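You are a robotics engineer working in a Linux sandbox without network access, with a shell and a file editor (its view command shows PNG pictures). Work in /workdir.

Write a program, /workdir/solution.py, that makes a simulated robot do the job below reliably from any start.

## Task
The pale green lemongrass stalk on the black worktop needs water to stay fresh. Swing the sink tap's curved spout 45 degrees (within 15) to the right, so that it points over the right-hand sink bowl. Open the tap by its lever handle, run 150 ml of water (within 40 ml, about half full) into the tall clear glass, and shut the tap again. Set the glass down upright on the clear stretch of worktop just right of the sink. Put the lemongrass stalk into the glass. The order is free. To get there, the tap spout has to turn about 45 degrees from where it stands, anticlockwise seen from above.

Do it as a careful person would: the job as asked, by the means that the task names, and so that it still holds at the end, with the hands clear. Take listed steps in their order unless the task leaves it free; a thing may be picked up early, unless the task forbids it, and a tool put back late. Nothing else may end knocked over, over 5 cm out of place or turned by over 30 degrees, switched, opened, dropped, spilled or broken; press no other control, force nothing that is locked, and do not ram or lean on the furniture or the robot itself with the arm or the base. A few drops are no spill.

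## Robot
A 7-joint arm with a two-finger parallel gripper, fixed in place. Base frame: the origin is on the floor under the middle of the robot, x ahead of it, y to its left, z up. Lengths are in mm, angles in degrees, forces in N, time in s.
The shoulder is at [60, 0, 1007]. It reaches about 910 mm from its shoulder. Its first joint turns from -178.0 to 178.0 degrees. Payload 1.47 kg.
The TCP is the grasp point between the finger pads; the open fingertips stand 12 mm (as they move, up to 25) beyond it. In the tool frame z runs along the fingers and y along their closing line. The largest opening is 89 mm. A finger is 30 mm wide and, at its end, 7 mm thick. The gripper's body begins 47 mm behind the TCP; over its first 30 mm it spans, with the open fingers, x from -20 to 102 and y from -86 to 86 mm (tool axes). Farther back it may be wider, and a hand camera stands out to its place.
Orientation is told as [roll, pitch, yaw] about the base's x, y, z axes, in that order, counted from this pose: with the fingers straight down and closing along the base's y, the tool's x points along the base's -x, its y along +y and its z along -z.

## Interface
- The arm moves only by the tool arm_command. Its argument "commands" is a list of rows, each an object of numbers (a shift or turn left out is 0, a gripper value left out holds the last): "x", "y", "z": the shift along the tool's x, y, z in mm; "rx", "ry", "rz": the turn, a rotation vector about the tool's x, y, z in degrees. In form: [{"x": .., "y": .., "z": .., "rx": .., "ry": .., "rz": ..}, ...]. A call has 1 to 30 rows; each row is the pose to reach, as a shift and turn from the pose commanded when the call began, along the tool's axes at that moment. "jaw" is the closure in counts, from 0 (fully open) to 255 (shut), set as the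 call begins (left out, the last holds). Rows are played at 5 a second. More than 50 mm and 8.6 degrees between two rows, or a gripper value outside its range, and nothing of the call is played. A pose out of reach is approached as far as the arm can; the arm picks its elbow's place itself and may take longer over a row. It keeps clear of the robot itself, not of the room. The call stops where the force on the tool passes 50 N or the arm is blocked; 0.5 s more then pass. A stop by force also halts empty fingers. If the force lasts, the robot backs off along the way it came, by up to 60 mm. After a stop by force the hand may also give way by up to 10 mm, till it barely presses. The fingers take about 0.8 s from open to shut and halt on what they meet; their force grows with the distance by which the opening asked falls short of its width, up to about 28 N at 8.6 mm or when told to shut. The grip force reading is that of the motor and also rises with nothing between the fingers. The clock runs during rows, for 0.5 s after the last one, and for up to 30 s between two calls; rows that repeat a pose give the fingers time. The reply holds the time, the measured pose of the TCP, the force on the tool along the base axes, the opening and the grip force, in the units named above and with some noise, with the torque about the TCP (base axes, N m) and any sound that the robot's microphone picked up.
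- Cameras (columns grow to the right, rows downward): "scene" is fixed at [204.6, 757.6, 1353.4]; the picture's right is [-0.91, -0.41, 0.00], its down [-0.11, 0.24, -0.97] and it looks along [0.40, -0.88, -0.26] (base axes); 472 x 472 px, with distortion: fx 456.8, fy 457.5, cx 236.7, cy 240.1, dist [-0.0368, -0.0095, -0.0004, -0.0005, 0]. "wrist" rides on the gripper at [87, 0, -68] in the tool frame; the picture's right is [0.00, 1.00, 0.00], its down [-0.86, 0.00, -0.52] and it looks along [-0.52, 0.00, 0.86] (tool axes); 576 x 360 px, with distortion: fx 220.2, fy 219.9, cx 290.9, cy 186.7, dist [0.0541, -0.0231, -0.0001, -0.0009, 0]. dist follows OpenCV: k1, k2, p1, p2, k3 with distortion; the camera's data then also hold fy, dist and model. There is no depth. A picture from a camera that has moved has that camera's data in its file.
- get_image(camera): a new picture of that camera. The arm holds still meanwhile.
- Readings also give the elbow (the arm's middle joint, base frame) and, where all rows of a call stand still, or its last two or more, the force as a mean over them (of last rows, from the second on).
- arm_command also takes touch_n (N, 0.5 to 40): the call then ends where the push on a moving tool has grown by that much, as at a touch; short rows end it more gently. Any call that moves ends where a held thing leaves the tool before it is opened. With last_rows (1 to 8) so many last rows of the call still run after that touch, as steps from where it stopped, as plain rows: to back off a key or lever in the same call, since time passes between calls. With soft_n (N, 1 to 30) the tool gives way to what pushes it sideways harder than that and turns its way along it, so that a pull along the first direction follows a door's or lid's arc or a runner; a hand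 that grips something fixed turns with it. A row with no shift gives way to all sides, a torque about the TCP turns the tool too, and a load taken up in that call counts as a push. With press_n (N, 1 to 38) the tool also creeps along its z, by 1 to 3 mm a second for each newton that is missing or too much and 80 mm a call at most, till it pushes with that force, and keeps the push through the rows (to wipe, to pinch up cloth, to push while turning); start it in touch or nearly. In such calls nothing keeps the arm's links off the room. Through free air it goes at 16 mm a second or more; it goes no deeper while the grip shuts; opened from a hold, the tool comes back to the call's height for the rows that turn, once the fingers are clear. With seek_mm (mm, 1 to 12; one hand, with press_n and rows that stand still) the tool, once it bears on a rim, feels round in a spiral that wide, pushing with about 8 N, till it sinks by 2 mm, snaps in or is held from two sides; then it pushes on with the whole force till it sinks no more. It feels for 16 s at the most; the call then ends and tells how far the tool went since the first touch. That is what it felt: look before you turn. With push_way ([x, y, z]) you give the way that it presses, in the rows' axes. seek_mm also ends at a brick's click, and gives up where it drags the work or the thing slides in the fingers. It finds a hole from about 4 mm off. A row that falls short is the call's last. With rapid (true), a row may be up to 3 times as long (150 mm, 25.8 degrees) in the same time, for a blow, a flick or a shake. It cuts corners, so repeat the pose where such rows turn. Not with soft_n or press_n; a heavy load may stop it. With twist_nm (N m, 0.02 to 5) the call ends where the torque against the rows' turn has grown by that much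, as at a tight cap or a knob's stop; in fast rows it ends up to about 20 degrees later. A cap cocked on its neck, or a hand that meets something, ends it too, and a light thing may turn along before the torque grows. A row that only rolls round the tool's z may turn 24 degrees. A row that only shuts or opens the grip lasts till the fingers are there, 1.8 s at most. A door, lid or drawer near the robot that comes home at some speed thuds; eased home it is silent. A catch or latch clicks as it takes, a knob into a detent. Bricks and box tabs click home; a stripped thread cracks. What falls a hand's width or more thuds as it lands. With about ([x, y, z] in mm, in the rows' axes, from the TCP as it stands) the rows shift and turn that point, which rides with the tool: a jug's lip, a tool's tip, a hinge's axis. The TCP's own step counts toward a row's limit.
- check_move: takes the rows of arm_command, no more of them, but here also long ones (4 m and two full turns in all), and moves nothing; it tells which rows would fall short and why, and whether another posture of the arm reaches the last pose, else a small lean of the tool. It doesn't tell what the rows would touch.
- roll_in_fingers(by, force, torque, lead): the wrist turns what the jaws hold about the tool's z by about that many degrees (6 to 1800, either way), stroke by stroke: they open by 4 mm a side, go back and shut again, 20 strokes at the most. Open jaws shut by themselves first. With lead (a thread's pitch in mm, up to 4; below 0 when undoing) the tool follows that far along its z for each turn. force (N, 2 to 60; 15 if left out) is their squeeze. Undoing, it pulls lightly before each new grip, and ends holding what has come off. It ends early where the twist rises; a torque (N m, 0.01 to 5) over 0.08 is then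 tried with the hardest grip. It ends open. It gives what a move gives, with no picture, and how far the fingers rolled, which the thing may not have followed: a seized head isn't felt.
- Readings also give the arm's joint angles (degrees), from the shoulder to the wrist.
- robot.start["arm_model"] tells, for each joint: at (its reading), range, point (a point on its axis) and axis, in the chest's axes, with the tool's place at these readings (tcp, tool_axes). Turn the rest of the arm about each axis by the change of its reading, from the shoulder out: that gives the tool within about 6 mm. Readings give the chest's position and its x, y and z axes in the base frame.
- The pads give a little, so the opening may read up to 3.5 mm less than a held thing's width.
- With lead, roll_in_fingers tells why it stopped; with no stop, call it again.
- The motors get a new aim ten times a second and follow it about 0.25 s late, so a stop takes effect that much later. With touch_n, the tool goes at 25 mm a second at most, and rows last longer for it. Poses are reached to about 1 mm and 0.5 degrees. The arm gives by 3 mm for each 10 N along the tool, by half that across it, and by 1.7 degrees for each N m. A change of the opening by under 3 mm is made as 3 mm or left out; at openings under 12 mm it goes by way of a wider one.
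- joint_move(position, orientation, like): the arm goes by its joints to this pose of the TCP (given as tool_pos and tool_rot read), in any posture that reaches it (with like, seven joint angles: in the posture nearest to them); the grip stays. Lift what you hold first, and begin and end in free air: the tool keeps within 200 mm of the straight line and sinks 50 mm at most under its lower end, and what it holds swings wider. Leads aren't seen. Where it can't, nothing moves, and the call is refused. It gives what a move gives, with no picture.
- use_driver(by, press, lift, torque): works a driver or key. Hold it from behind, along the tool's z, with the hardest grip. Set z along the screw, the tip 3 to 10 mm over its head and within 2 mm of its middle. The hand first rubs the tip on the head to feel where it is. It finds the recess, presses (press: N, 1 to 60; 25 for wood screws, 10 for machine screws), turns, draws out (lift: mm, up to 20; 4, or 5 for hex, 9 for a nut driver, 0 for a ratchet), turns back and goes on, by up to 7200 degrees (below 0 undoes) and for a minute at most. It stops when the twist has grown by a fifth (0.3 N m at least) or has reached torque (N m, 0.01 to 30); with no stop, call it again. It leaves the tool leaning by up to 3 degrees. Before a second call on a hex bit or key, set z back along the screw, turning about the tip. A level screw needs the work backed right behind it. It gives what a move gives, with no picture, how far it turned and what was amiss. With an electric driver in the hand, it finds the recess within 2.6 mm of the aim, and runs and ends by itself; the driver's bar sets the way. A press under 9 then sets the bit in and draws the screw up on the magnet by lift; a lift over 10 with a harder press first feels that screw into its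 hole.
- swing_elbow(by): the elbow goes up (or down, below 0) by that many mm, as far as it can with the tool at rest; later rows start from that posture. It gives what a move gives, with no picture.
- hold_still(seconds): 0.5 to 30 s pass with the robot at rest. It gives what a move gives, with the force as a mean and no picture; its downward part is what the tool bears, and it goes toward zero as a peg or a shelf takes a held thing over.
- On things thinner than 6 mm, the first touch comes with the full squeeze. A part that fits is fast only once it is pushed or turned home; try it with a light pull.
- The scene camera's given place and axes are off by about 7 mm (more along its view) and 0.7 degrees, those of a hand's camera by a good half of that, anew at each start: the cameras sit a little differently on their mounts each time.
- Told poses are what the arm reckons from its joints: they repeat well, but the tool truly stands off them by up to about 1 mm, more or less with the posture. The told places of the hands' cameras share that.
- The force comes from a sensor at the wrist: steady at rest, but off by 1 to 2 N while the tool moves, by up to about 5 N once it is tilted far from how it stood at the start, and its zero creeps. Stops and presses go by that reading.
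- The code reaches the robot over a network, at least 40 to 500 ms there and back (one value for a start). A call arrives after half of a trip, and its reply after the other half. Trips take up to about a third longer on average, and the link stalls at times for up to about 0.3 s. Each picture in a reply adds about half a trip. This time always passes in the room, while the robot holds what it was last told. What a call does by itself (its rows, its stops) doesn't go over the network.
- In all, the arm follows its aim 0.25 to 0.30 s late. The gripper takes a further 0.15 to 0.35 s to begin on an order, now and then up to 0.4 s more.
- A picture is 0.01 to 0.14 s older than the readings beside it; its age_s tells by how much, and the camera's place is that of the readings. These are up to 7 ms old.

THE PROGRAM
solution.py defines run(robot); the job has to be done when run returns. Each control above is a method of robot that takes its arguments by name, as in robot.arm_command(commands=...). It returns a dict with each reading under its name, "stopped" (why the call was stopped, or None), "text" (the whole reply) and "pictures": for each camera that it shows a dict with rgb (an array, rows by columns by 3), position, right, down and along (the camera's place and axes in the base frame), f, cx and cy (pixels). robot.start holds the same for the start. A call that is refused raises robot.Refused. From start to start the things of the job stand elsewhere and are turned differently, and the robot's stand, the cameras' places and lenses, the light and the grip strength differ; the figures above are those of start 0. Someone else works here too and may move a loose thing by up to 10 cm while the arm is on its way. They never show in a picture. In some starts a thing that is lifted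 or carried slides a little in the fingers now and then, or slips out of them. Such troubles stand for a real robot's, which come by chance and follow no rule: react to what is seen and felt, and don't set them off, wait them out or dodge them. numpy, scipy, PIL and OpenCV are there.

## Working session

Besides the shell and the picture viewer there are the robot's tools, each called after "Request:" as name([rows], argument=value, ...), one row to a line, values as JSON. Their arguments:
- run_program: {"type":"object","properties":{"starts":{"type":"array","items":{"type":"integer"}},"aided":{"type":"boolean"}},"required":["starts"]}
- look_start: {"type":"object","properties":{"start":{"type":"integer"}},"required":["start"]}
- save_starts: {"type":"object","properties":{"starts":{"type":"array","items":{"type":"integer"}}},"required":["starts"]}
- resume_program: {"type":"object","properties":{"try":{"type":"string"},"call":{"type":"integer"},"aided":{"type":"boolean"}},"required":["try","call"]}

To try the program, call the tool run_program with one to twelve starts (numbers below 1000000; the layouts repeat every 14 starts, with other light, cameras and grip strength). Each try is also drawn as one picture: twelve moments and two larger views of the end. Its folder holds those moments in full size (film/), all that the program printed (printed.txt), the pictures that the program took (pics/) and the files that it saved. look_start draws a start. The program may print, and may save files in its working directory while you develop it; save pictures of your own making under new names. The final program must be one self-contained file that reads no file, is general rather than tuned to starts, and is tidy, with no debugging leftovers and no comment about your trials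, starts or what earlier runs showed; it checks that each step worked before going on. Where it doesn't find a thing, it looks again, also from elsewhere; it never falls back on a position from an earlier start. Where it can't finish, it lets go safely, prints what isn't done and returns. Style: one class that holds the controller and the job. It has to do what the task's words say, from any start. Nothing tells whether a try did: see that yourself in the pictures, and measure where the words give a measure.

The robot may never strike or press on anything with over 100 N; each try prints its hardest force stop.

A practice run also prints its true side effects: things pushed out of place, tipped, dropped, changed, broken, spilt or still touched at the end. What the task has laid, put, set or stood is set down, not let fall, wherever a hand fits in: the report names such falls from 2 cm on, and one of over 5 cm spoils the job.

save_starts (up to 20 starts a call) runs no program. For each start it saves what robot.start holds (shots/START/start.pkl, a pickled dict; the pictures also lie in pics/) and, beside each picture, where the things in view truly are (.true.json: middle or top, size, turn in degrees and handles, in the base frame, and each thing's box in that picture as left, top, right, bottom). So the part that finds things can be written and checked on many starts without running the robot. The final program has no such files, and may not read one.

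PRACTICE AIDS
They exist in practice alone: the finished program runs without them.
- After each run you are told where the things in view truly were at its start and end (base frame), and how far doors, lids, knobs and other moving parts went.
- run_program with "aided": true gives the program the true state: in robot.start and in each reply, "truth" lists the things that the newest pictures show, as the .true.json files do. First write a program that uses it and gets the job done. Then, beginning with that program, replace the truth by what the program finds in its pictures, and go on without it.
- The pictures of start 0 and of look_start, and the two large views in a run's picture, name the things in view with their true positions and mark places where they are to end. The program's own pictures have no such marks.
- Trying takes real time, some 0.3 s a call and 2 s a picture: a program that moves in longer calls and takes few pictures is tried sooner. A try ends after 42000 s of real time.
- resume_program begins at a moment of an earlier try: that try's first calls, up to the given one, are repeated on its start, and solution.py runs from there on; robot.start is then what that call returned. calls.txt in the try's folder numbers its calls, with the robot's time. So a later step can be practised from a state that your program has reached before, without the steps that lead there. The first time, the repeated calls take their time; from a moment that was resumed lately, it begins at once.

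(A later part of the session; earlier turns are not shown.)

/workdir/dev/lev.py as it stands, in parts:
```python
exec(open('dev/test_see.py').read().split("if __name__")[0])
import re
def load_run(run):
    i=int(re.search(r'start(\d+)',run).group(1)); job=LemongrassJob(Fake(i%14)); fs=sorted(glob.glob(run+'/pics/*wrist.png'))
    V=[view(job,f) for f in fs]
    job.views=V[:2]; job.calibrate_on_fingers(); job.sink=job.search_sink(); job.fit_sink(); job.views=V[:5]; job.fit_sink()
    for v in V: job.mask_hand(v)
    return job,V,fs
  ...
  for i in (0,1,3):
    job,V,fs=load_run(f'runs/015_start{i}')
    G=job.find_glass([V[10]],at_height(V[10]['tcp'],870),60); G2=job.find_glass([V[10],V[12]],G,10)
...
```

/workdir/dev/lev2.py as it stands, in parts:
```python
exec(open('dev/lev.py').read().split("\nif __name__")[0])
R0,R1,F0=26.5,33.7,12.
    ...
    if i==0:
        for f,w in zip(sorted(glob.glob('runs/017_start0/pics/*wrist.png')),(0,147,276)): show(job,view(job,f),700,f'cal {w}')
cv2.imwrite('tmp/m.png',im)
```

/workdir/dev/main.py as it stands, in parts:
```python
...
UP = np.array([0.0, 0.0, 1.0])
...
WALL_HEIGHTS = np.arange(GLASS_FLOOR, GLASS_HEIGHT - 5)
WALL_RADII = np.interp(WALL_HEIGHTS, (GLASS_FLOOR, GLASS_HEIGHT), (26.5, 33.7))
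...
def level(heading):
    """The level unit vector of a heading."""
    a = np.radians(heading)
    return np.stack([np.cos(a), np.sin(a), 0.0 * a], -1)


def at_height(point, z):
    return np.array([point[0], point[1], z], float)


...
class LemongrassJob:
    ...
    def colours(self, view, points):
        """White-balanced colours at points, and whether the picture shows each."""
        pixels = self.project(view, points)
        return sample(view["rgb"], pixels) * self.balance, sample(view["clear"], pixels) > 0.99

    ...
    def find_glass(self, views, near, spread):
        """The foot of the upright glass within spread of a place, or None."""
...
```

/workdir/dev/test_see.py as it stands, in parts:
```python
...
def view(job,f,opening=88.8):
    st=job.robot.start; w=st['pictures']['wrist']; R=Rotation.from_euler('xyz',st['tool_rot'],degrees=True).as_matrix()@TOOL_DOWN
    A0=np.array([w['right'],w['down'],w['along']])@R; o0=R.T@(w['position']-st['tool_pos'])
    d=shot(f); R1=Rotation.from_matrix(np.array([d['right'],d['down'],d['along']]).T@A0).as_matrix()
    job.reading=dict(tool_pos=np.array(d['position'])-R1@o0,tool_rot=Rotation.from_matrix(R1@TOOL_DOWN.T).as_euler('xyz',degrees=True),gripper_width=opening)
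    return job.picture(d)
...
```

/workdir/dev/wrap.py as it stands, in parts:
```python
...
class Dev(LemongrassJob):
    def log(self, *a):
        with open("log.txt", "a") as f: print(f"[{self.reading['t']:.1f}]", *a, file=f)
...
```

Request:
run_program(starts=[4,5,6,7,8,9,10,11,12,13,16,17], aided=true)

```text
start 4: the program ran to its end; ended at 278 s after 131 calls; force stops 0; side effects: spilled 13 ml or g; something was spilt; picture: runs/018_start4/film.png
truly, at the start (base frame, mm): tap spout middle [732.0, 312.0, 1142.0], turned to 0.0 degrees (shut 0.0, open 60.0); tall glass middle [620.0, -521.0, 933.0], turned 12.0 degrees; worktop beside the sink top [500.0, -420.0, 870.0], turned -90.0 degrees; lemongrass stalk middle [359.0, -322.0, 877.0], turned -128.0 degrees
truly, at the end (base frame, mm): tap spout middle [759.0, 253.0, 1142.0], turned to 48.6 degrees (shut 0.0, open 60.0); tall glass middle [502.0, -419.0, 933.0], turned 25.0 degrees; worktop beside the sink top [500.0, -420.0, 870.0], turned -90.0 degrees; lemongrass stalk middle [517.0, -432.0, 987.0], turned -45.0 degrees; soap dispenser pump middle [753.0, -351.0, 1028.0], slid to -0.0 (shut 0.0, open 13.0); soap dispenser middle [750.0, -360.0, 939.0], turned -110.0 degrees
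truly, parts that move: tap spout turns from 0 (shut) to 60 (open) degrees: 0 at the start, -0.3 to 48.6 on the way, 48.6 at the end; soap dispenser pump slides from 0 (shut) to 13 (open) mm: -0 at the start, -0 to -0 on the way, -0 at the end; tap lever turns from 0 (shut) to 40 (open) degrees: 0 at the start, 0 to 15.5 on the way, 0 at the end
Done.
water 301 top 291 poured 312 depth 4.9 t 277.2

start 5: the program ran to its end; ended at 212 s after 93 calls; force stops 0; side effects: none; picture: runs/018_start5/film.png
truly, at the start (base frame, mm): tap spout middle [732.0, 212.0, 1142.0], turned to 0.0 degrees (shut 0.0, open 60.0); tall glass middle [352.0, -625.0, 933.0], turned 19.0 degrees; worktop beside the sink top [500.0, -520.0, 870.0], turned -90.0 degrees; lemongrass stalk middle [518.0, -537.0, 877.0], turned -169.0 degrees
truly, at the end (base frame, mm): tap spout middle [759.0, 153.0, 1142.0], turned to 49.3 degrees (shut 0.0, open 60.0); tall glass middle [629.0, -596.0, 933.0], turned 37.0 degrees; worktop beside the sink top [500.0, -520.0, 870.0], turned -90.0 degrees; lemongrass stalk middle [642.0, -613.0, 987.0], turned -52.0 degrees; soap dispenser pump middle [753.0, -451.0, 1028.0], slid to -0.0 (shut 0.0, open 13.0); soap dispenser middle [750.0, -460.0, 938.0], turned -110.0 degrees
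truly, parts that move: tap spout turns from 0 (shut) to 60 (open) degrees: 0 at the start, 0 to 49.3 on the way, 49.3 at the end; soap dispenser pump slides from 0 (shut) to 13 (open) mm: -0 at the start, -0 to -0 on the way, -0 at the end; tap lever turns from 0 (shut) to 40 (open) degrees: 0 at the start, 0 to 15.3 on the way, 0.1 at the end
Done.
water 141 top 194 poured 149 depth 0.9 t 211.8

start 6: the program ran to its end; ended at 209 s after 93 calls; force stops 0; side effects: none; picture: runs/018_start6/film.png
truly, at the start (base frame, mm): tap spout middle [732.0, 312.0, 1142.0], turned to 0.0 degrees (shut 0.0, open 60.0); tall glass middle [651.0, -507.0, 933.0], turned 40.0 degrees; worktop beside the sink top [500.0, -420.0, 870.0], turned -90.0 degrees; lemongrass stalk middle [440.0, -446.0, 877.0], turned 155.0 degrees
truly, at the end (base frame, mm): tap spout middle [760.0, 252.0, 1142.0], turned to 49.7 degrees (shut 0.0, open 60.0); tall glass middle [532.0, -394.0, 933.0], turned 27.0 degrees; worktop beside the sink top [500.0, -420.0, 870.0], turned -90.0 degrees; lemongrass stalk middle [549.0, -406.0, 987.0], turned -41.0 degrees; soap dispenser pump middle [753.0, -351.0, 1028.0], slid to -0.0 (shut 0.0, open 13.0); soap dispenser middle [750.0, -360.0, 938.0], turned -110.0 degrees
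truly, parts that move: tap spout turns from 0 (shut) to 60 (open) degrees: 0 at the start, -0.1 to 49.7 on the way, 49.7 at the end; soap dispenser pump slides from 0 (shut) to 13 (open) mm: -0 at the start, -0 to -0 on the way, -0 at the end; tap lever turns from 0 (shut) to 40 (open) degrees: 0 at the start, 0 to 15.9 on the way, 0.1 at the end
Done.
water 146 top 161 poured 149 depth -0.6 t 208.7

start 7: the program ran to its end; ended at 209 s after 110 calls; force stops 0; side effects: none; picture: runs/018_start7/film.png
truly, at the start (base frame, mm): tap spout middle [782.0, 262.0, 1142.0], turned to 0.0 degrees (shut 0.0, open 60.0); tall glass middle [619.0, -337.0, 933.0], turned 129.0 degrees; worktop beside the sink top [550.0, -470.0, 870.0], turned -90.0 degrees; lemongrass stalk middle [413.0, -445.0, 877.0], turned 8.0 degrees
truly, at the end (base frame, mm): tap spout middle [809.0, 203.0, 1142.0], turned to 48.8 degrees (shut 0.0, open 60.0); tall glass middle [547.0, -519.0, 933.0], turned 111.0 degrees; worktop beside the sink top [550.0, -470.0, 870.0], turned -90.0 degrees; lemongrass stalk middle [561.0, -534.0, 987.0], turned -49.0 degrees; soap dispenser pump middle [803.0, -401.0, 1028.0], slid to -0.0 (shut 0.0, open 13.0); soap dispenser middle [800.0, -410.0, 938.0], turned -110.0 degrees
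truly, parts that move: tap spout turns from 0 (shut) to 60 (open) degrees: 0 at the start, -0.8 to 48.8 on the way, 48.8 at the end; soap dispenser pump slides from 0 (shut) to 13 (open) mm: -0 at the start, -0 to -0 on the way, -0 at the end; tap lever turns from 0 (shut) to 40 (open) degrees: 0 at the start, 0 to 15.3 on the way, 0 at the end
stand_stalk_in_glass: the lemongrass slipped out of the fingers
Done.
water 141 top 143 poured 149 depth 3.2 t 208.6

start 8: the program ran to its end; ended at 316 s after 163 calls; force stops 0; side effects: none; picture: runs/018_start8/film.png
truly, at the start (base frame, mm): tap spout middle [682.0, 262.0, 1142.0], turned to 0.0 degrees (shut 0.0, open 60.0); tall glass middle [450.0, -417.0, 933.0], turned -153.0 degrees; worktop beside the sink top [450.0, -470.0, 870.0], turned -90.0 degrees; lemongrass stalk middle [441.0, -588.0, 877.0], turned -175.0 degrees; soap dispenser pump middle [703.0, -401.0, 1028.0], slid to -0.0 (shut 0.0, open 13.0)
truly, at the end (base frame, mm): tap spout middle [710.0, 202.0, 1142.0], turned to 49.8 degrees (shut 0.0, open 60.0); tall glass middle [632.0, 107.0, 763.0], turned -46.0 degrees; worktop beside the sink top [450.0, -470.0, 870.0], turned -90.0 degrees; lemongrass stalk middle [441.0, -588.0, 877.0], turned -175.0 degrees; dish brush middle [420.0, -20.0, 720.0], turned -90.0 degrees; sink sponge middle [570.0, -70.0, 716.0]; plug middle [754.0, -200.0, 886.0], turned -90.0 degrees; soap dispenser pump middle [703.0, -401.0, 1028.0], slid to -0.0 (shut 0.0, open 13.0); soap dispenser middle [700.0, -410.0, 938.0], turned -110.0 degrees
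truly, parts that move: tap spout turns from 0 (shut) to 60 (open) degrees: 0 at the start, 0 to 49.8 on the way, 49.8 at the end; soap dispenser pump slides from 0 (shut) to 13 (open) mm: -0 at the start, -0 to -0 on the way, -0 at the end; tap lever turns from 0 (shut) to 40 (open) degrees: 0 at the start, 0 to 15.3 on the way, 0.1 at the end
Not done: the glass is not filled; the glass is not set down; the lemongrass is not in the glass
water 0 top -1 poured 897 depth 99.0 t 315.7

start 9: the program ran to its end; ended at 261 s after 119 calls; force stops 0; side effects: none; picture: runs/018_start9/film.png
truly, at the start (base frame, mm): tap spout middle [732.0, 212.0, 1142.0], turned to 0.0 degrees (shut 0.0, open 60.0); tall glass middle [471.0, -415.0, 933.0], turned -75.0 degrees; worktop beside the sink top [500.0, -520.0, 870.0], turned -90.0 degrees; lemongrass stalk middle [327.0, -580.0, 877.0], turned -97.0 degrees
truly, at the end (base frame, mm): tap spout middle [759.0, 153.0, 1142.0], turned to 49.4 degrees (shut 0.0, open 60.0); tall glass middle [467.0, -419.0, 933.0], turned -72.0 degrees; worktop beside the sink top [500.0, -520.0, 870.0], turned -90.0 degrees; lemongrass stalk middle [481.0, -433.0, 987.0], turned -45.0 degrees; soap dispenser pump middle [753.0, -451.0, 1028.0], slid to -0.0 (shut 0.0, open 13.0); soap dispenser middle [750.0, -460.0, 938.0], turned -110.0 degrees
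truly, parts that move: tap spout turns from 0 (shut) to 60 (open) degrees: 0 at the start, 0 to 49.4 on the way, 49.4 at the end; soap dispenser pump slides from 0 (shut) to 13 (open) mm: -0 at the start, -0 to -0 on the way, -0 at the end; tap lever turns from 0 (shut) to 40 (open) degrees: 0 at the start, 0 to 15 on the way, 0 at the end; basin cupboard right door turns from 0 (shut) to 100 (open) degrees: 0 at the start, 0 to 0 on the way, 0 at the end
set_glass_on_worktop: the lemongrass was not found
Done.
water 141 top 152 poured 151 depth 2.4 t 260.8

start 10: the program ran to its end; ended at 211 s after 93 calls; force stops 0; side effects: none; picture: runs/018_start10/film.png
truly, at the start (base frame, mm): tap spout middle [732.0, 212.0, 1142.0], turned to 0.0 degrees (shut 0.0, open 60.0); tall glass middle [536.0, -426.0, 933.0], turned -138.0 degrees; worktop beside the sink top [500.0, -520.0, 870.0], turned -90.0 degrees; lemongrass stalk middle [363.0, -639.0, 877.0], turned 172.0 degrees
truly, at the end (base frame, mm): tap spout middle [758.0, 154.0, 1142.0], turned to 48.2 degrees (shut 0.0, open 60.0); tall glass middle [499.0, -520.0, 933.0], turned -147.0 degrees; worktop beside the sink top [500.0, -520.0, 870.0], turned -90.0 degrees; lemongrass stalk middle [511.0, -538.0, 987.0], turned -57.0 degrees; soap dispenser pump middle [753.0, -451.0, 1028.0], slid to -0.0 (shut 0.0, open 13.0); soap dispenser middle [750.0, -460.0, 938.0], turned -110.0 degrees
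truly, parts that move: tap spout turns from 0 (shut) to 60 (open) degrees: 0 at the start, -0.6 to 48.3 on the way, 48.2 at the end; soap dispenser pump slides from 0 (shut) to 13 (open) mm: -0 at the start, -0 to -0 on the way, -0 at the end; tap lever turns from 0 (shut) to 40 (open) degrees: 0 at the start, 0 to 15.1 on the way, 0.2 at the end; basin cupboard right door turns from 0 (shut) to 100 (open) degrees: 0 at the start, 0 to 0 on the way, 0 at the end
Done.
water 146 top 161 poured 148 depth 1.6 t 210.6

start 11: the program ran to its end; ended at 213 s after 100 calls; force stops 0; side effects: none; picture: runs/018_start11/film.png
truly, at the start (base frame, mm): tap spout middle [732.0, 212.0, 1142.0], turned to 0.0 degrees (shut 0.0, open 60.0); tall glass middle [662.0, -395.0, 933.0], turned -1.0 degrees; worktop beside the sink top [500.0, -520.0, 870.0], turned -90.0 degrees; lemongrass stalk middle [425.0, -576.0, 877.0], turned 10.0 degrees
truly, at the end (base frame, mm): tap spout middle [759.0, 153.0, 1142.0], turned to 49.5 degrees (shut 0.0, open 60.0); tall glass middle [630.0, -597.0, 933.0], turned -9.0 degrees; worktop beside the sink top [500.0, -520.0, 870.0], turned -90.0 degrees; lemongrass stalk middle [636.0, -618.0, 990.0], turned -77.0 degrees; soap dispenser pump middle [753.0, -451.0, 1028.0], slid to -0.0 (shut 0.0, open 13.0); soap dispenser middle [750.0, -460.0, 938.0], turned -110.0 degrees
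truly, parts that move: tap spout turns from 0 (shut) to 60 (open) degrees: 0 at the start, 0 to 49.5 on the way, 49.5 at the end; soap dispenser pump slides from 0 (shut) to 13 (open) mm: -0 at the start, -0 to -0 on the way, -0 at the end; tap lever turns from 0 (shut) to 40 (open) degrees: 0 at the start, 0 to 15 on the way, 0 at the end
fill_glass: stopped in row 5: the held thing left the tool; the commanded pose is now the measured one
let_go: the glass slipped out of the fingers
Done.
water 146 top 158 poured 148 depth 4.9 t 212.2

start 12: the program ran to its end; ended at 272 s after 132 calls; force stops 0; side effects: spilled 12 ml or g; something was spilt; picture: runs/018_start12/film.png
truly, at the start (base frame, mm): tap spout middle [682.0, 212.0, 1142.0], turned to 0.0 degrees (shut 0.0, open 60.0); tall glass middle [594.0, -554.0, 933.0], turned -7.0 degrees; worktop beside the sink top [450.0, -520.0, 870.0], turned -90.0 degrees; lemongrass stalk middle [402.0, -574.0, 877.0], turned 31.0 degrees
truly, at the end (base frame, mm): tap spout middle [709.0, 153.0, 1142.0], turned to 48.9 degrees (shut 0.0, open 60.0); tall glass middle [582.0, -569.0, 933.0], turned -9.0 degrees; worktop beside the sink top [450.0, -520.0, 870.0], turned -90.0 degrees; lemongrass stalk middle [595.0, -586.0, 987.0], turned -54.0 degrees; soap dispenser pump middle [703.0, -451.0, 1028.0], slid to -0.0 (shut 0.0, open 13.0); soap dispenser middle [700.0, -460.0, 938.0], turned -110.0 degrees
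truly, parts that move: tap spout turns from 0 (shut) to 60 (open) degrees: 0 at the start, -0.1 to 49.1 on the way, 48.9 at the end; tap lever turns from 0 (shut) to 40 (open) degrees: 0 at the start, 0 to 15.3 on the way, 0.3 at the end; soap dispenser pump slides from 0 (shut) to 13 (open) mm: -0 at the start, -0 to -0 on the way, -0 at the end
solution.py:1088: RuntimeWarning: invalid value encountered in arccos
  p, A = self.measured(); self.log("   HELD", n, (np.array(t["centre"]) - p) @ A, key[1:], "tool tilt %.1f" % np.degrees(np.arccos(-A[2, 2])))
Done.
water 301 top 34 poured 392 depth 0.6 t 271.9

start 13: the program ran to its end; ended at 232 s after 101 calls; force stops 0; side effects: none; picture: runs/018_start13/film.png
truly, at the start (base frame, mm): tap spout middle [732.0, 262.0, 1142.0], turned to 0.0 degrees (shut 0.0, open 60.0); tall glass middle [566.0, -563.0, 933.0], turned 79.0 degrees; worktop beside the sink top [500.0, -470.0, 870.0], turned -90.0 degrees; lemongrass stalk middle [478.0, -353.0, 878.0], turned -56.0 degrees
truly, at the end (base frame, mm): tap spout middle [759.0, 203.0, 1142.0], turned to 48.7 degrees (shut 0.0, open 60.0); tall glass middle [468.0, -518.0, 933.0], turned 106.0 degrees; worktop beside the sink top [500.0, -470.0, 870.0], turned -90.0 degrees; lemongrass stalk middle [480.0, -535.0, 987.0], turned -52.0 degrees; soap dispenser pump middle [753.0, -401.0, 1028.0], slid to -0.0 (shut 0.0, open 13.0); soap dispenser middle [750.0, -410.0, 938.0], turned -110.0 degrees
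truly, parts that move: tap spout turns from 0 (shut) to 60 (open) degrees: 0 at the start, -0.6 to 48.7 on the way, 48.7 at the end; soap dispenser pump slides from 0 (shut) to 13 (open) mm: -0 at the start, -0 to -0 on the way, -0 at the end; tap lever turns from 0 (shut) to 40 (open) degrees: 0 at the start, 0 to 14.6 on the way, 0.2 at the end
stand_stalk_in_glass: the lemongrass is not where it was
Done.
water 135 top 146 poured 151 depth 4.8 t 231.0

start 16: the program ran to its end; ended at 100 s after 60 calls; force stops 0; side effects: tall glass tipped; tall glass was dropped, not set down; picture: runs/018_start16/film.png
truly, at the start (base frame, mm): tap spout middle [782.0, 212.0, 1142.0], turned to 0.0 degrees (shut 0.0, open 60.0); tall glass middle [598.0, -375.0, 933.0], turned 33.0 degrees; worktop beside the sink top [550.0, -520.0, 870.0], turned -90.0 degrees; lemongrass stalk middle [393.0, -469.0, 877.0], turned 66.0 degrees
truly, at the end (base frame, mm): tap spout middle [809.0, 153.0, 1142.0], turned to 49.0 degrees (shut 0.0, open 60.0); tall glass middle [465.0, -505.0, 901.0], turned 179.0 degrees; worktop beside the sink top [550.0, -520.0, 870.0], turned -90.0 degrees; lemongrass stalk middle [393.0, -469.0, 877.0], turned 66.0 degrees; soap dispenser pump middle [803.0, -451.0, 1028.0], slid to -0.0 (shut 0.0, open 13.0); soap dispenser middle [800.0, -460.0, 938.0], turned -110.0 degrees; red colander middle [550.0, -830.0, 943.0], turned -90.0 degrees; pink basin middle [550.0, -830.0, 926.0], turned -90.0 degrees
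truly, parts that move: tap spout turns from 0 (shut) to 60 (open) degrees: 0 at the start, 0 to 49.2 on the way, 49 at the end; soap dispenser pump slides from 0 (shut) to 13 (open) mm: -0 at the start, -0 to -0 on the way, -0 at the end; tap lever turns from 0 (shut) to 40 (open) degrees: 0 at the start, 0 to 0 on the way, 0 at the end
fill_glass: the glass slipped out of the fingers
fill_glass: the glass is not where it was
fill_glass: the glass is not where it was
fill_glass: the glass is not where it was
fill_glass: the glass is not where it was
fill_glass: the glass is not where it was
Not done: the glass is not filled; the glass is not set down; the lemongrass is not in the glass
water 0 top -1 poured 0 depth 99.0 t 99.3

start 17: the program ran to its end; ended at 207 s after 94 calls; force stops 0; side effects: none; picture: runs/018_start17/film.png
truly, at the start (base frame, mm): tap spout middle [732.0, 212.0, 1142.0], turned to 0.0 degrees (shut 0.0, open 60.0); tall glass middle [650.0, -381.0, 933.0], turned 54.0 degrees; worktop beside the sink top [500.0, -520.0, 870.0], turned -90.0 degrees; lemongrass stalk middle [447.0, -543.0, 877.0], turned 107.0 degrees
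truly, at the end (base frame, mm): tap spout middle [759.0, 153.0, 1142.0], turned to 49.0 degrees (shut 0.0, open 60.0); tall glass middle [565.0, -519.0, 933.0], turned 42.0 degrees; worktop beside the sink top [500.0, -520.0, 870.0], turned -90.0 degrees; lemongrass stalk middle [579.0, -535.0, 987.0], turned -47.0 degrees; soap dispenser pump middle [753.0, -451.0, 1028.0], slid to -0.0 (shut 0.0, open 13.0); soap dispenser middle [750.0, -460.0, 938.0], turned -110.0 degrees
truly, parts that move: tap spout turns from 0 (shut) to 60 (open) degrees: 0 at the start, -0.3 to 49 on the way, 49 at the end; soap dispenser pump slides from 0 (shut) to 13 (open) mm: -0 at the start, -0 to -0 on the way, -0 at the end; tap lever turns from 0 (shut) to 40 (open) degrees: 0 at the start, 0 to 14.6 on the way, 0 at the end
Done.
water 141 top 149 poured 151 depth 0.9 t 206.5
```

```bash
cd /workdir && for i in 4 8 12; do echo == $i; grep -E "WATER|GLASS|STEP|TRUE tall|LEVER" runs/018_start$i/log.txt | awk '!/LEVER/ || /asked 0.0/' | head -24 | cut -c1-150; done
```

```text
== 4
[0.0]    TRUE tall glass [620.0, -521.0, 933.0] 12.0 0
[0.0] STEP survey
[11.3] GLASS [ 621.7 -521.1  870. ] 0.98
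[11.3] STEP swing_spout
[36.6] STEP fill_glass
[40.2] GLASS [ 621.2 -520.1  870. ] 1.00
[46.9]    TRUE tall glass [620.0, -521.0, 933.0] 11.0 0
[67.5]    TRUE tall glass [682.0, 160.0, 763.0] 121.0 0
[69.4] GLASS [682.5 161.2 700. ] 1.00
[97.0] LEVER asked 0.0 got -0.1 poured 150 lag 0.20
[111.8] GLASS [682.  160.7 700. ] 0.84
[111.8] WATER 68
[111.8] STEP fill_glass
[113.3] GLASS [682.5 160.7 700. ] 0.83
[113.3] WATER 68
[137.0] LEVER asked 0.0 got -0.3 poured 229 lag 0.20
[151.8] GLASS [682.5 160.7 700. ] 0.80
[151.8] WATER 66
[151.8] STEP fill_glass
[153.4] GLASS [682.5 160.2 700. ] 0.79
[153.4] WATER 68
[175.6] LEVER asked 0.0 got 0.3 poured 312 lag 0.20
[190.1] GLASS [682.  160.7 700. ] 0.78
[190.1] WATER 301
== 8
[0.0]    TRUE tall glass [450.0, -417.0, 933.0] -153.0 0
[0.0] STEP survey
[10.2] GLASS [ 452.  -415.6  870. ] 0.98
[10.2] STEP swing_spout
[32.3] STEP fill_glass
[37.0]    TRUE tall glass [417.0, -486.0, 933.0] -151.0 0
[37.0] GLASS [ 417.  -486.1  870. ] 0.96
[42.4] GLASS [ 417.5 -486.1  870. ] 0.96
[48.5]    TRUE tall glass [417.0, -487.0, 933.0] -151.0 0
[69.5] GLASS [631.4 108.2 700. ] 0.67
[94.0] LEVER asked 0.0 got -0.0 poured 146 lag 0.10
[108.5] GLASS [631.9 108.2 700. ] 0.65
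[108.5] WATER 0
[108.5] STEP fill_glass
[109.8] GLASS [631.9 107.7 700. ] 0.66
[109.8] WATER 0
[133.8] LEVER asked 0.0 got 0.5 poured 297 lag 0.00
[148.4] GLASS [631.9 108.2 700. ] 0.69
[148.4] WATER 0
[148.4] STEP fill_glass
[149.8] GLASS [632.4 108.2 700. ] 0.69
[149.8] WATER 0
[174.5] LEVER asked 0.0 got 0.2 poured 450 lag 0.10
[188.8] GLASS [631.9 107.7 700. ] 0.56
== 12
[0.0]    TRUE tall glass [594.0, -554.0, 933.0] -7.0 0
[0.0] STEP survey
[10.1] GLASS [ 594.9 -554.6  870. ] 0.99
[10.1] STEP swing_spout
[32.6] STEP fill_glass
[36.3] GLASS [ 594.4 -554.1  870. ] 1.00
[63.5]    TRUE tall glass [633.0, 57.0, 763.0] 91.0 0
[65.3] GLASS [634.4  57.  700. ] 0.99
[92.9] LEVER asked 0.0 got 0.1 poured 151 lag 0.10
[107.5] GLASS [634.4  56.5 700. ] 0.81
[107.5] WATER 53
[107.5] STEP fill_glass
[109.1] GLASS [634.4  56.5 700. ] 0.81
[109.1] WATER 53
[131.4] LEVER asked 0.0 got -0.3 poured 249 lag 0.10
[146.2] GLASS [633.4  56.5 700. ] 0.77
[146.2] WATER 53
[146.2] STEP fill_glass
[147.7] GLASS [634.4  56.5 700. ] 0.78
[147.7] WATER 9
[172.0] LEVER asked 0.0 got -0.3 poured 392 lag 0.10
[186.8] GLASS [634.4  56.5 700. ] 0.76
[186.8] WATER 301
[186.8] STEP set_glass_on_worktop
```

```bash
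cd /workdir && echo == 16; grep -n "STEP fill" runs/018_start16/log.txt | head -2; awk '/STEP fill/{c++} c>=1&&c<=2' runs/018_start16/log.txt | cut -c1-250; echo == 11;  awk '/STEP fill/{c++} c==1' runs/018_start11/log.txt | cut -c1-250
```

```text
== 16
36:[37.9] STEP fill_glass
63:[61.6] STEP fill_glass
[37.9] STEP fill_glass
[40.0]    TRUE hanging cloth [960.0, -284.0, 1343.0] None None
[40.0] jump [ 598.3 -375.3 1120. ] h-35 t30 e0.1 j [-34  13  -2  87   1  50  -1]
[41.6]    TRUE tall glass [593.0, -376.0, 933.0] 33.0 0
[41.6]    TRUE dish brush [520.0, -70.0, 720.0] -90.0 0
[41.6] hover_over_glass:861 4 [ 598.7 -375.4 1044.4] h-35 t30 e0.7 F [0.4, 0.2, 0.1] w 88.8 0.1 j [-33  14  -2  98   1  38  -1] 
[41.6]    TRUE tall glass [538.0, -383.0, 933.0] 30.0 0
[41.6] GLASS [ 538.3 -381.8  870. ] 0.82
[43.7]    TRUE tall glass [517.0, -386.0, 933.0] 29.0 0
[43.7] rise:538 4 [ 598.6 -375.1 1121.1] h-35 t30 e1.1 F [-0.1, 0.0, 0.0] w 88.8 0.0 j [-33  13  -2  87   1  50  -1] 
[44.9] jump [ 538.4 -381.9 1120.3] h-39 t30 e0.3 j [-34   4  -4  99   1  47   0]
[46.5] hover_over_glass:861 4 [ 538.5 -382.1 1044. ] h-39 t30 e1.1 F [0.1, 0.0, 0.2] w 88.8 0.0 j [-34   6  -5 109   1  35  -1] 
[46.5] GLASS [ 515.3 -386.3  870. ] 0.93
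[48.4] hover_over_glass:861 3 [ 514.8 -385.9 1045.6] h-40 t30 e0.9 F [0.3, -0.1, 0.2] w 88.8 0.1 j [-35   2  -6 113   1  35  -1] 
[48.4] GLASS [ 515.8 -386.3  870. ] 0.86
[50.4] grip_glass:869 3 [ 516.6 -385.9 1019.8] h-40 t30 e0.9 F [0.5, 0.1, 0.1] w 88.8 0.0 j [-35   4  -6 115   1  31  -1] 
[53.6] grip_glass:870 12 [ 515.4 -386.4  975.4] h-40 t30 e0.6 F [0.1, 0.2, -0.1] w 88.8 0.2 j [-35   7  -6 120   2  24  -2] 
[56.0]    TRUE tall glass [517.0, -387.0, 933.0] 29.0 0
[56.0] grip:583 4 [ 515.7 -386.8  974.9] h-40 t30 e0.7 F [0.2, 0.5, 0.0] w 66.4 26.7 j [-35   7  -6 120   2  24  -2] 
[57.9]    HELD tall glass [-20.5  -0.   36.7] [29.0, 0] tool tilt 30.0
[57.9] rise:538 5 [ 515.4 -386.8 1020. ] h-40 t30 e0.4 F [0.3, 0.2, -1.9] w 66.4 26.7 j [-34   4  -6 116   1  31  -1] 
[60.0]    HELD tall glass [-27.2   6.6  76. ] [45.0, 22] tool tilt 30.0
[60.0] enter_bowl:832 21 [ 541.3 -291.4 1020.4] h-11 t30 e227.1 F [-0.3, -0.5, 1.2] w 37.3 2.9 j [-31  -2  -2 121  19  34 -35] ['stopped in row 7: the held thing left the tool; the commanded pose is now the measured one']
[60.0] STEP FAILED fill_glass
[60.0] STEP let_go
[61.6]    TRUE tall glass [563.0, -268.0, 968.0] 51.0 7
[61.6] rise:538 4 [ 541.3 -291.4 1044.9] h-11 t30 e0.1 F [0.3, -0.1, -2.2] w 7.6 27.6 j [-31  -3  -3 118  17  38 -33] 
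[61.6] STEP fill_glass
[63.2]    TRUE tall glass [562.0, -269.0, 1043.0] 51.0 7
[63.2] rise:538 4 [ 540.7 -291.5 1120. ] h-11 t30 e0.6 F [0.1, -0.1, -2.0] w 7.6 27.4 j [-31  -5  -3 108  14  50 -29] 
[65.0]    TRUE tall glass [546.0, -376.0, 1043.0] 22.0 7
[65.0] jump [ 515.9 -386.6 1120. ] h-40 t30 e0.3 j [-35   1  -6 102   0  47   0]
[67.3]    TRUE tall glass [456.0, -504.0, 902.0] 180.0 87
[67.3] hover_over_glass:861 4 [ 516.  -385.6 1045.3] h-40 t30 e0.8 F [0.3, 0.1, 0.5] w 88.8 0.0 j [-34   3  -6 113   0  35   0] ['heard: thud']
[67.3]    TRUE tall glass [469.0, -505.0, 902.0] 179.0 87
[67.3] GLASS None 0.29
[67.3] STEP FAILED fill_glass
[67.3] STEP let_go
== 11
[36.1] STEP fill_glass
[38.9]    TRUE hanging cloth [910.0, -284.0, 1343.0] None None
[38.9] jump [ 662.8 -393.9 1120. ] h-33 t40 e1.9 j [-32  20  -1  83   0  37   0]
[41.3] hover_over_glass:861 4 [ 662.1 -397.9 1045.7] h-33 t40 e2.2 F [0.0, 0.0, 0.1] w 88.8 0.0 j [-33  22  -1  92   1  25  -1] 
[41.3] GLASS [ 662.4 -395.8  870. ] 0.98
[42.9] grip_glass:869 3 [ 662.7 -395.1 1019.5] h-33 t40 e0.9 F [-0.1, 0.0, 0.1] w 88.8 0.1 j [-32  24  -1  95   1  21  -1] 
[46.0] grip_glass:870 12 [ 661.9 -396.1  974.4] h-33 t40 e0.8 F [-0.1, 0.0, 0.1] w 88.8 0.0 j [-32  26  -1  98   2  15  -1] 
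[48.1]    TRUE tall glass [661.0, -396.0, 933.0] -2.0 0
[48.1] grip:583 4 [ 661.9 -396.   974.6] h-33 t40 e0.2 F [0.0, 0.1, 0.3] w 69.2 27.3 j [-32  26  -1  98   2  15  -1] 
[50.0]    HELD tall glass [-58.2   0.9  66.1] [-9.0, 0] tool tilt 40.1
[50.0] rise:538 5 [ 662.2 -396.2 1021.1] h-33 t40 e1.1 F [-0.4, 0.3, 0.6] w 58.8 0.2 j [-32  24  -1  95   1  22  -1] ['stopped in row 5: the held thing left the tool; the commanded pose is now the measured one']
[50.0] STEP FAILED fill_glass
[50.0] STEP let_go
[51.5]    HELD tall glass [-77.9   5.   85.9] [-9.0, 5] tool tilt 40.1
[51.5] rise:538 4 [ 662.4 -396.  1050.9] h-33 t40 e0.3 F [0.0, -0.1, 0.0] w 0.0 22.8 j [-32  22  -2  92   1  26  -1] 
[51.5] STEP FAILED let_go
[51.5] STEP let_go
```

View /workdir/runs/018_start16/film.png

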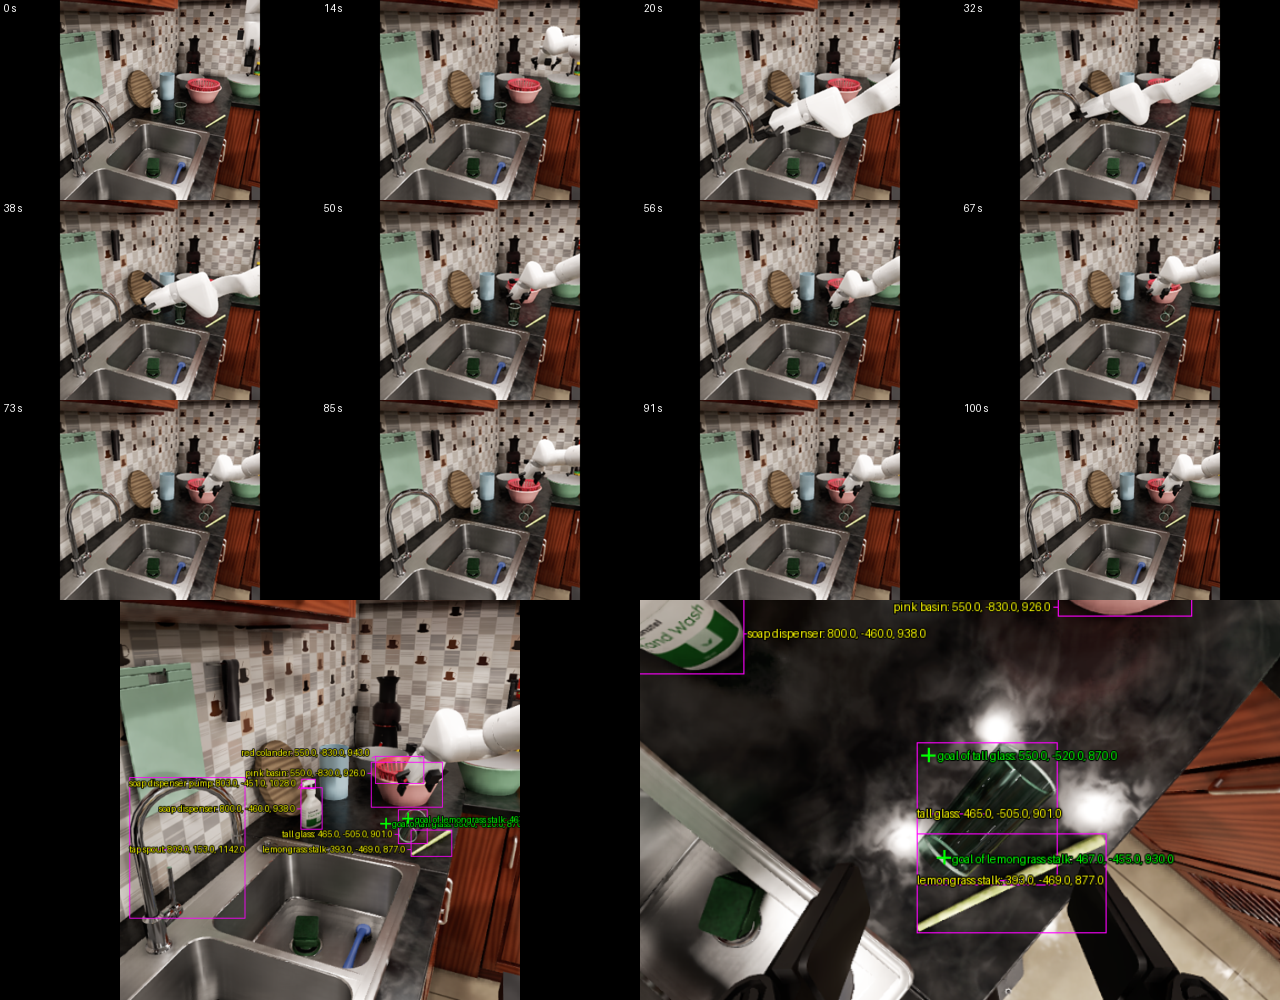

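```bash
cd /workdir && echo == 7; awk '/STEP stand_stalk/{c++} c==1' runs/018_start7/log.txt | cut -c1-220 | tail -16;  for i in 4 5 6 7 9 10 11 12 13 17; do echo == $i; grep HELD runs/018_start$i/log.txt | python3 -c "
import sys,re,numpy as np
last=None;o=[]
for l in sys.stdin:
    m=re.match(r'\[([\d.]+)\]\s+HELD (\w+) \w+ \[(.*?)\] \[(.*?), (.*?)\] tool tilt (.*)',l); p=np.array(m[3].split(),float)
    if last is None or last[0]!=m[2] or np.linalg.norm(p-last[1])>1.8: o.append(f'{m[1]}:{m[2]}{p.round().astype(int)}t{m[5]}/{m[6]}'); last=(m[2],p)
print(' '.join(o))
"; done
```

```text
== 7
[131.9] STEP stand_stalk_in_glass
[133.4] rise:538 4 [ 547.8 -519.2 1119.8] h-47 t30 e0.6 F [-0.4, -0.1, 0.5] w 88.8 0.2 j [-32  27 -21  69  13  56  -6] 
[135.3] jump [ 452.1 -436.5 1119.9] h8 t0 e0.4 j [-47  27  -1  55   1  98 -56]
[137.1] take_stalk:938 6 [ 455.2 -438.2  987.8] h8 t0 e1.0 F [-0.2, -0.6, 0.5] w 59.9 0.1 j [-47  23  -2  83   1  74 -56] 
[137.1] STALK (array([ 415.1, -444.5,  876.5]), 8, -3.375, 212)
[138.6] take_stalk:944 4 [ 456.5 -439.3  917.6] h8 t0 e0.7 F [0.4, -0.5, 0.3] w 36.6 0.0 j [-46  26  -2  91   1  63 -56] 
[142.7] take_stalk:945 19 [ 457.1 -438.7  894.2] h8 t0 e4.7 F [-0.4, -0.2, 1.1] w 36.6 0.5 j [-46  27  -2  93   1  60 -56] ["stopped in row 18: the force on the tool changed by as much as was asked; the commanded pose no
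[143.9] take_stalk:949 3 [ 457.2 -438.5  901.1] h8 t0 e0.6 F [-0.5, -0.2, 0.3] w 36.6 0.1 j [-46  27  -2  92   1  61 -56] 
[145.1] take_stalk:950 3 [ 456.3 -439.2  896. ] h8 t0 e1.0 F [-0.4, -0.3, -0.2] w 36.6 0.1 j [-46  27  -2  93   1  60 -56] 
[147.1] grip:583 4 [ 456.5 -439.1  895.9] h8 t0 e0.2 F [-0.5, -0.2, -0.1] w 12.9 9.0 j [-46  27  -2  93   1  60 -56] 
[148.7]    HELD lemongrass stalk [-40.1   0.8  63.6] [8.0, 0] tool tilt 0.1
[148.7] rise:538 5 [ 456.5 -438.7  940.7] h8 t0 e0.9 F [-0.4, -0.2, -0.3] w 8.5 0.1 j [-46  25  -2  89   1  67 -56] ['stopped in row 5: the held thing left the tool; the commanded pose is now the measured one']
[148.7] STEP FAILED stand_stalk_in_glass
[148.7] STEP let_go
[150.8] rise:538 8 [ 456.  -438.2 1045.3] h8 t0 e0.8 F [-0.2, -0.5, 0.1] w 8.5 0.0 j [-46  24  -2  73   1  83 -56] 
== 4
48.6:tall[-33   1  28]t0/50.0 200.6:tall[-32   0  26]t0/50.0 239.4:lemongrass[-45   0  21]t0/0.2
== 5
52.9:tall[-28   0  32]t0/40.0 171.8:lemongrass[-41   0  21]t0/0.1
== 6
49.8:tall[-27  -1  34]t0/40.1 166.8:lemongrass[-41   1  20]t0/0.2 176.0:lemongrass[-40  -1  20]t0/0.3
== 7
46.7:tall[-21   0  37]t0/29.9 57.1:tall[-22   0  40]t0/30.1 112.8:tall[-21   0  36]t0/29.8 148.7:lemongrass[-40   1  64]t0/0.1 176.0:lemongrass[-32   0  20]t0/0.0
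== 9
53.2:tall[-22   0  37]t1/29.9 170.1:tall[-23   0  36]t0/29.8 222.3:lemongrass[-43   0  20]t1/0.1
== 10
51.9:tall[-20   1  37]t0/30.0 169.5:lemongrass[-42   0  21]t0/0.1
== 11
50.0:tall[-58   1  66]t0/40.1 51.5:tall[-78   5  86]t5/40.1 61.3:tall[-28   0  31]t0/40.1 133.9:tall[-31  -1  36]t2/40.0 144.4:tall[-34   0  40]t1/39.9 174.2:lemongrass[-32   0  17]t0/12.0 183.2:lemongrass[-32   0  18]t29/40.0
== 12
45.4:tall[-33   0  28]t0/49.9 208.4:tall[-33   0  26]t0/49.9 236.4:lemongrass[-40   0  20]t0/nan
== 13
56.8:tall[-20   0  36]t1/29.9 193.4:lemongrass[-48  -1  17]t1/0.1
== 17
51.2:tall[-20   0  36]t0/30.0 166.1:lemongrass[-42   0  19]t0/0.1
```

```bash
cd /workdir && python3 - <<'E'
import cv2,numpy as np,glob
rows=[]
for i in (4,8,12):
    fs=sorted(glob.glob(f'runs/018_start{i}/pics/*wrist.png')); print(i,[f[-13:-10] for f in fs])
    k=7 if i==8 else 6
    rows.append(np.hstack([cv2.resize(cv2.imread(f)[150:320,205:375],None,fx=2,fy=2,interpolation=cv2.INTER_CUBIC) for f in (fs[k],fs[k+1],fs[k+3],fs[k+5])]))
cv2.imwrite('tmp/c.png',np.vstack(rows))
E
```

```text
4 ['000', '002', '005', '007', '010', '026', '044', '068', '071', '092', '094', '115', '117', '131', '136', '149', '153', '163']
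8 ['000', '002', '006', '008', '010', '026', '031', '047', '072', '074', '098', '100', '123', '125', '148', '150', '171', '174', '195']
12 ['000', '002', '005', '007', '009', '025', '042', '068', '071', '093', '095', '117', '119', '133', '138', '151', '155', '166']
```

View /workdir/tmp/c.png

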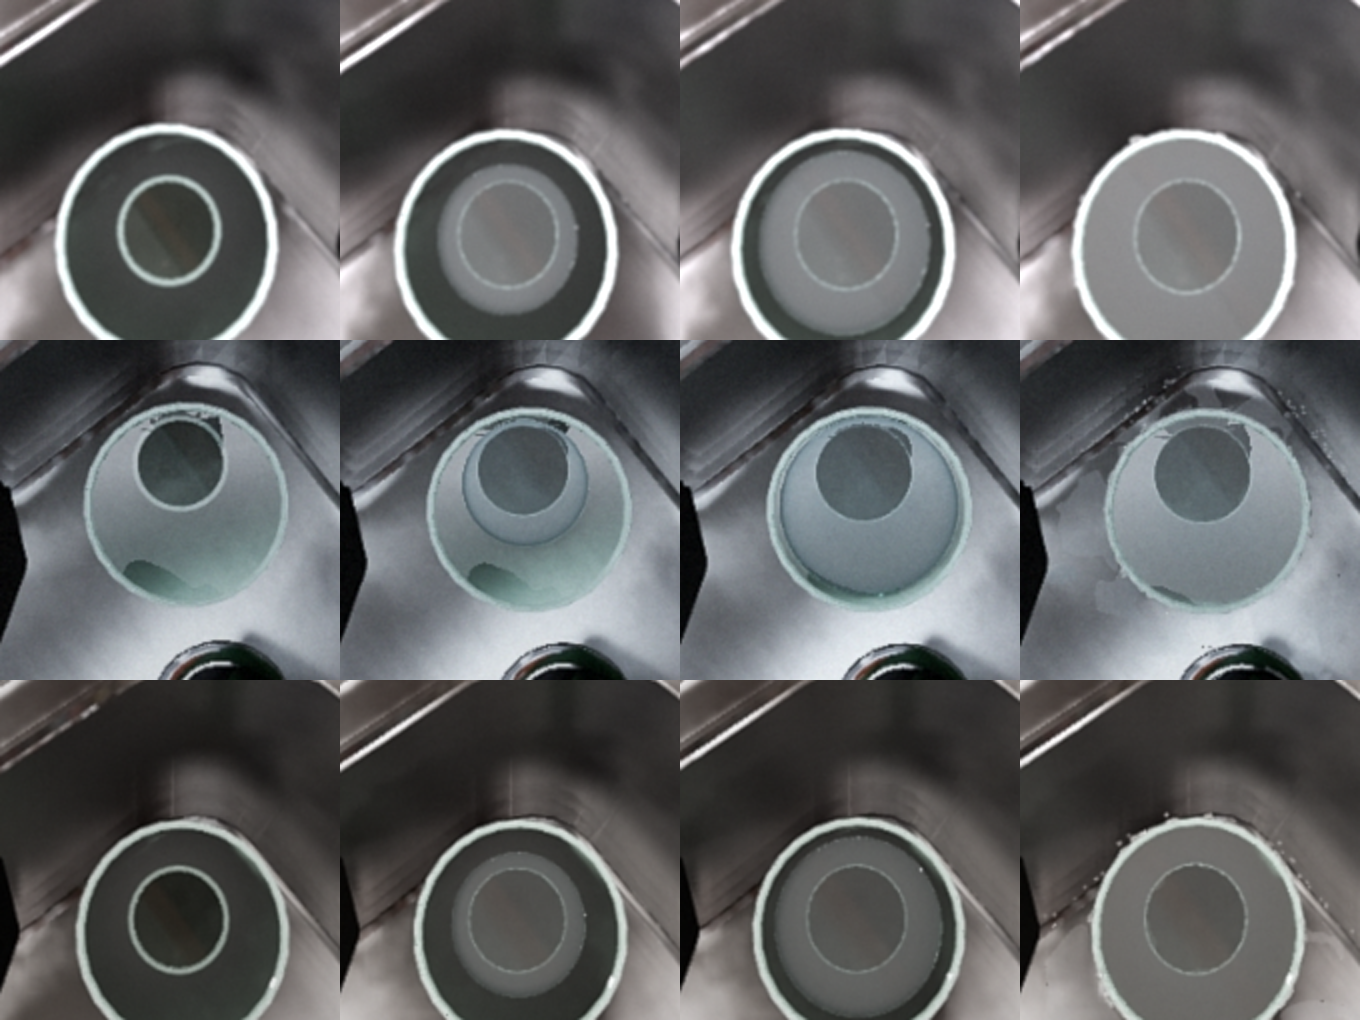

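```bash
cd /workdir && cat > dev/lev3.py <<'E'
exec(open('dev/lev.py').read().split("\nif __name__")[0])
D=[]
def add(job,dry,wet,w,tag,z=700):
    out=[]
    for v,zz in ((dry,700),(wet,z)):
        G=job.find_glass([v],at_height(v['tcp'],zz),60); side=np.degrees(np.arctan2(*(G-v['origin'])[1::-1]))
        wall=WALL_HEIGHTS[:,None,None]*UP+WALL_RADII[:,None,None]*level(side+np.linspace(-180,180,145)); out.append(job.colours(v,G+wall)[0])
    D.append((tag,w,*out))
for i,vs in ((0,(116,151)),(1,(119,150)),(2,(121,170)),(3,(122,167))):
    job,V,fs=load_run(f'runs/015_start{i}')
    for k,w in zip((7,9),vs): add(job,V[6],V[k],w,f'15.{i}')
    if i==0:
        C=[view(job,f) for f in sorted(glob.glob('runs/017_start0/pics/*wrist.png'))]
        for c,w in zip(C,(0,147,276)): add(job,V[6],c,w,'cal')
for i in (4,5,6,7,8,9,10,11,12,13,17):
    job,V,fs=load_run(f'runs/018_start{i}'); ks=[k for k,v in enumerate(V) if v['tcp'][2]<880]
    ws={4:(150,150,229,229,312),8:(146,146,297,297,450),12:(151,151,249,249,392)}.get(i,(150,150))
    for k,w in list(zip(ks[1:],ws))[::2]: add(job,V[ks[0]],V[k],w,f'18.{i}')
pickle.dump(D,open('tmp/lev.pkl','wb'))
ims=[]
for tag,w,a,b in D:
    d=np.log((b+12)/(a+12)); im=np.vstack([a[::-1],b[::-1],128+d[::-1]*250]).clip(0,255).astype(np.uint8)[...,::-1].copy(); cv2.putText(im,f'{tag} {w}',(2,12),0,.45,(0,255,255)); ims.append(im)
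ims+=[ims[0]*0]*(-len(ims)%10)
cv2.imwrite('tmp/m.png',np.vstack([np.hstack(ims[k:k+10]) for k in range(0,len(ims),10)]))
E
python3 dev/lev3.py
```

```text
(no output)
```

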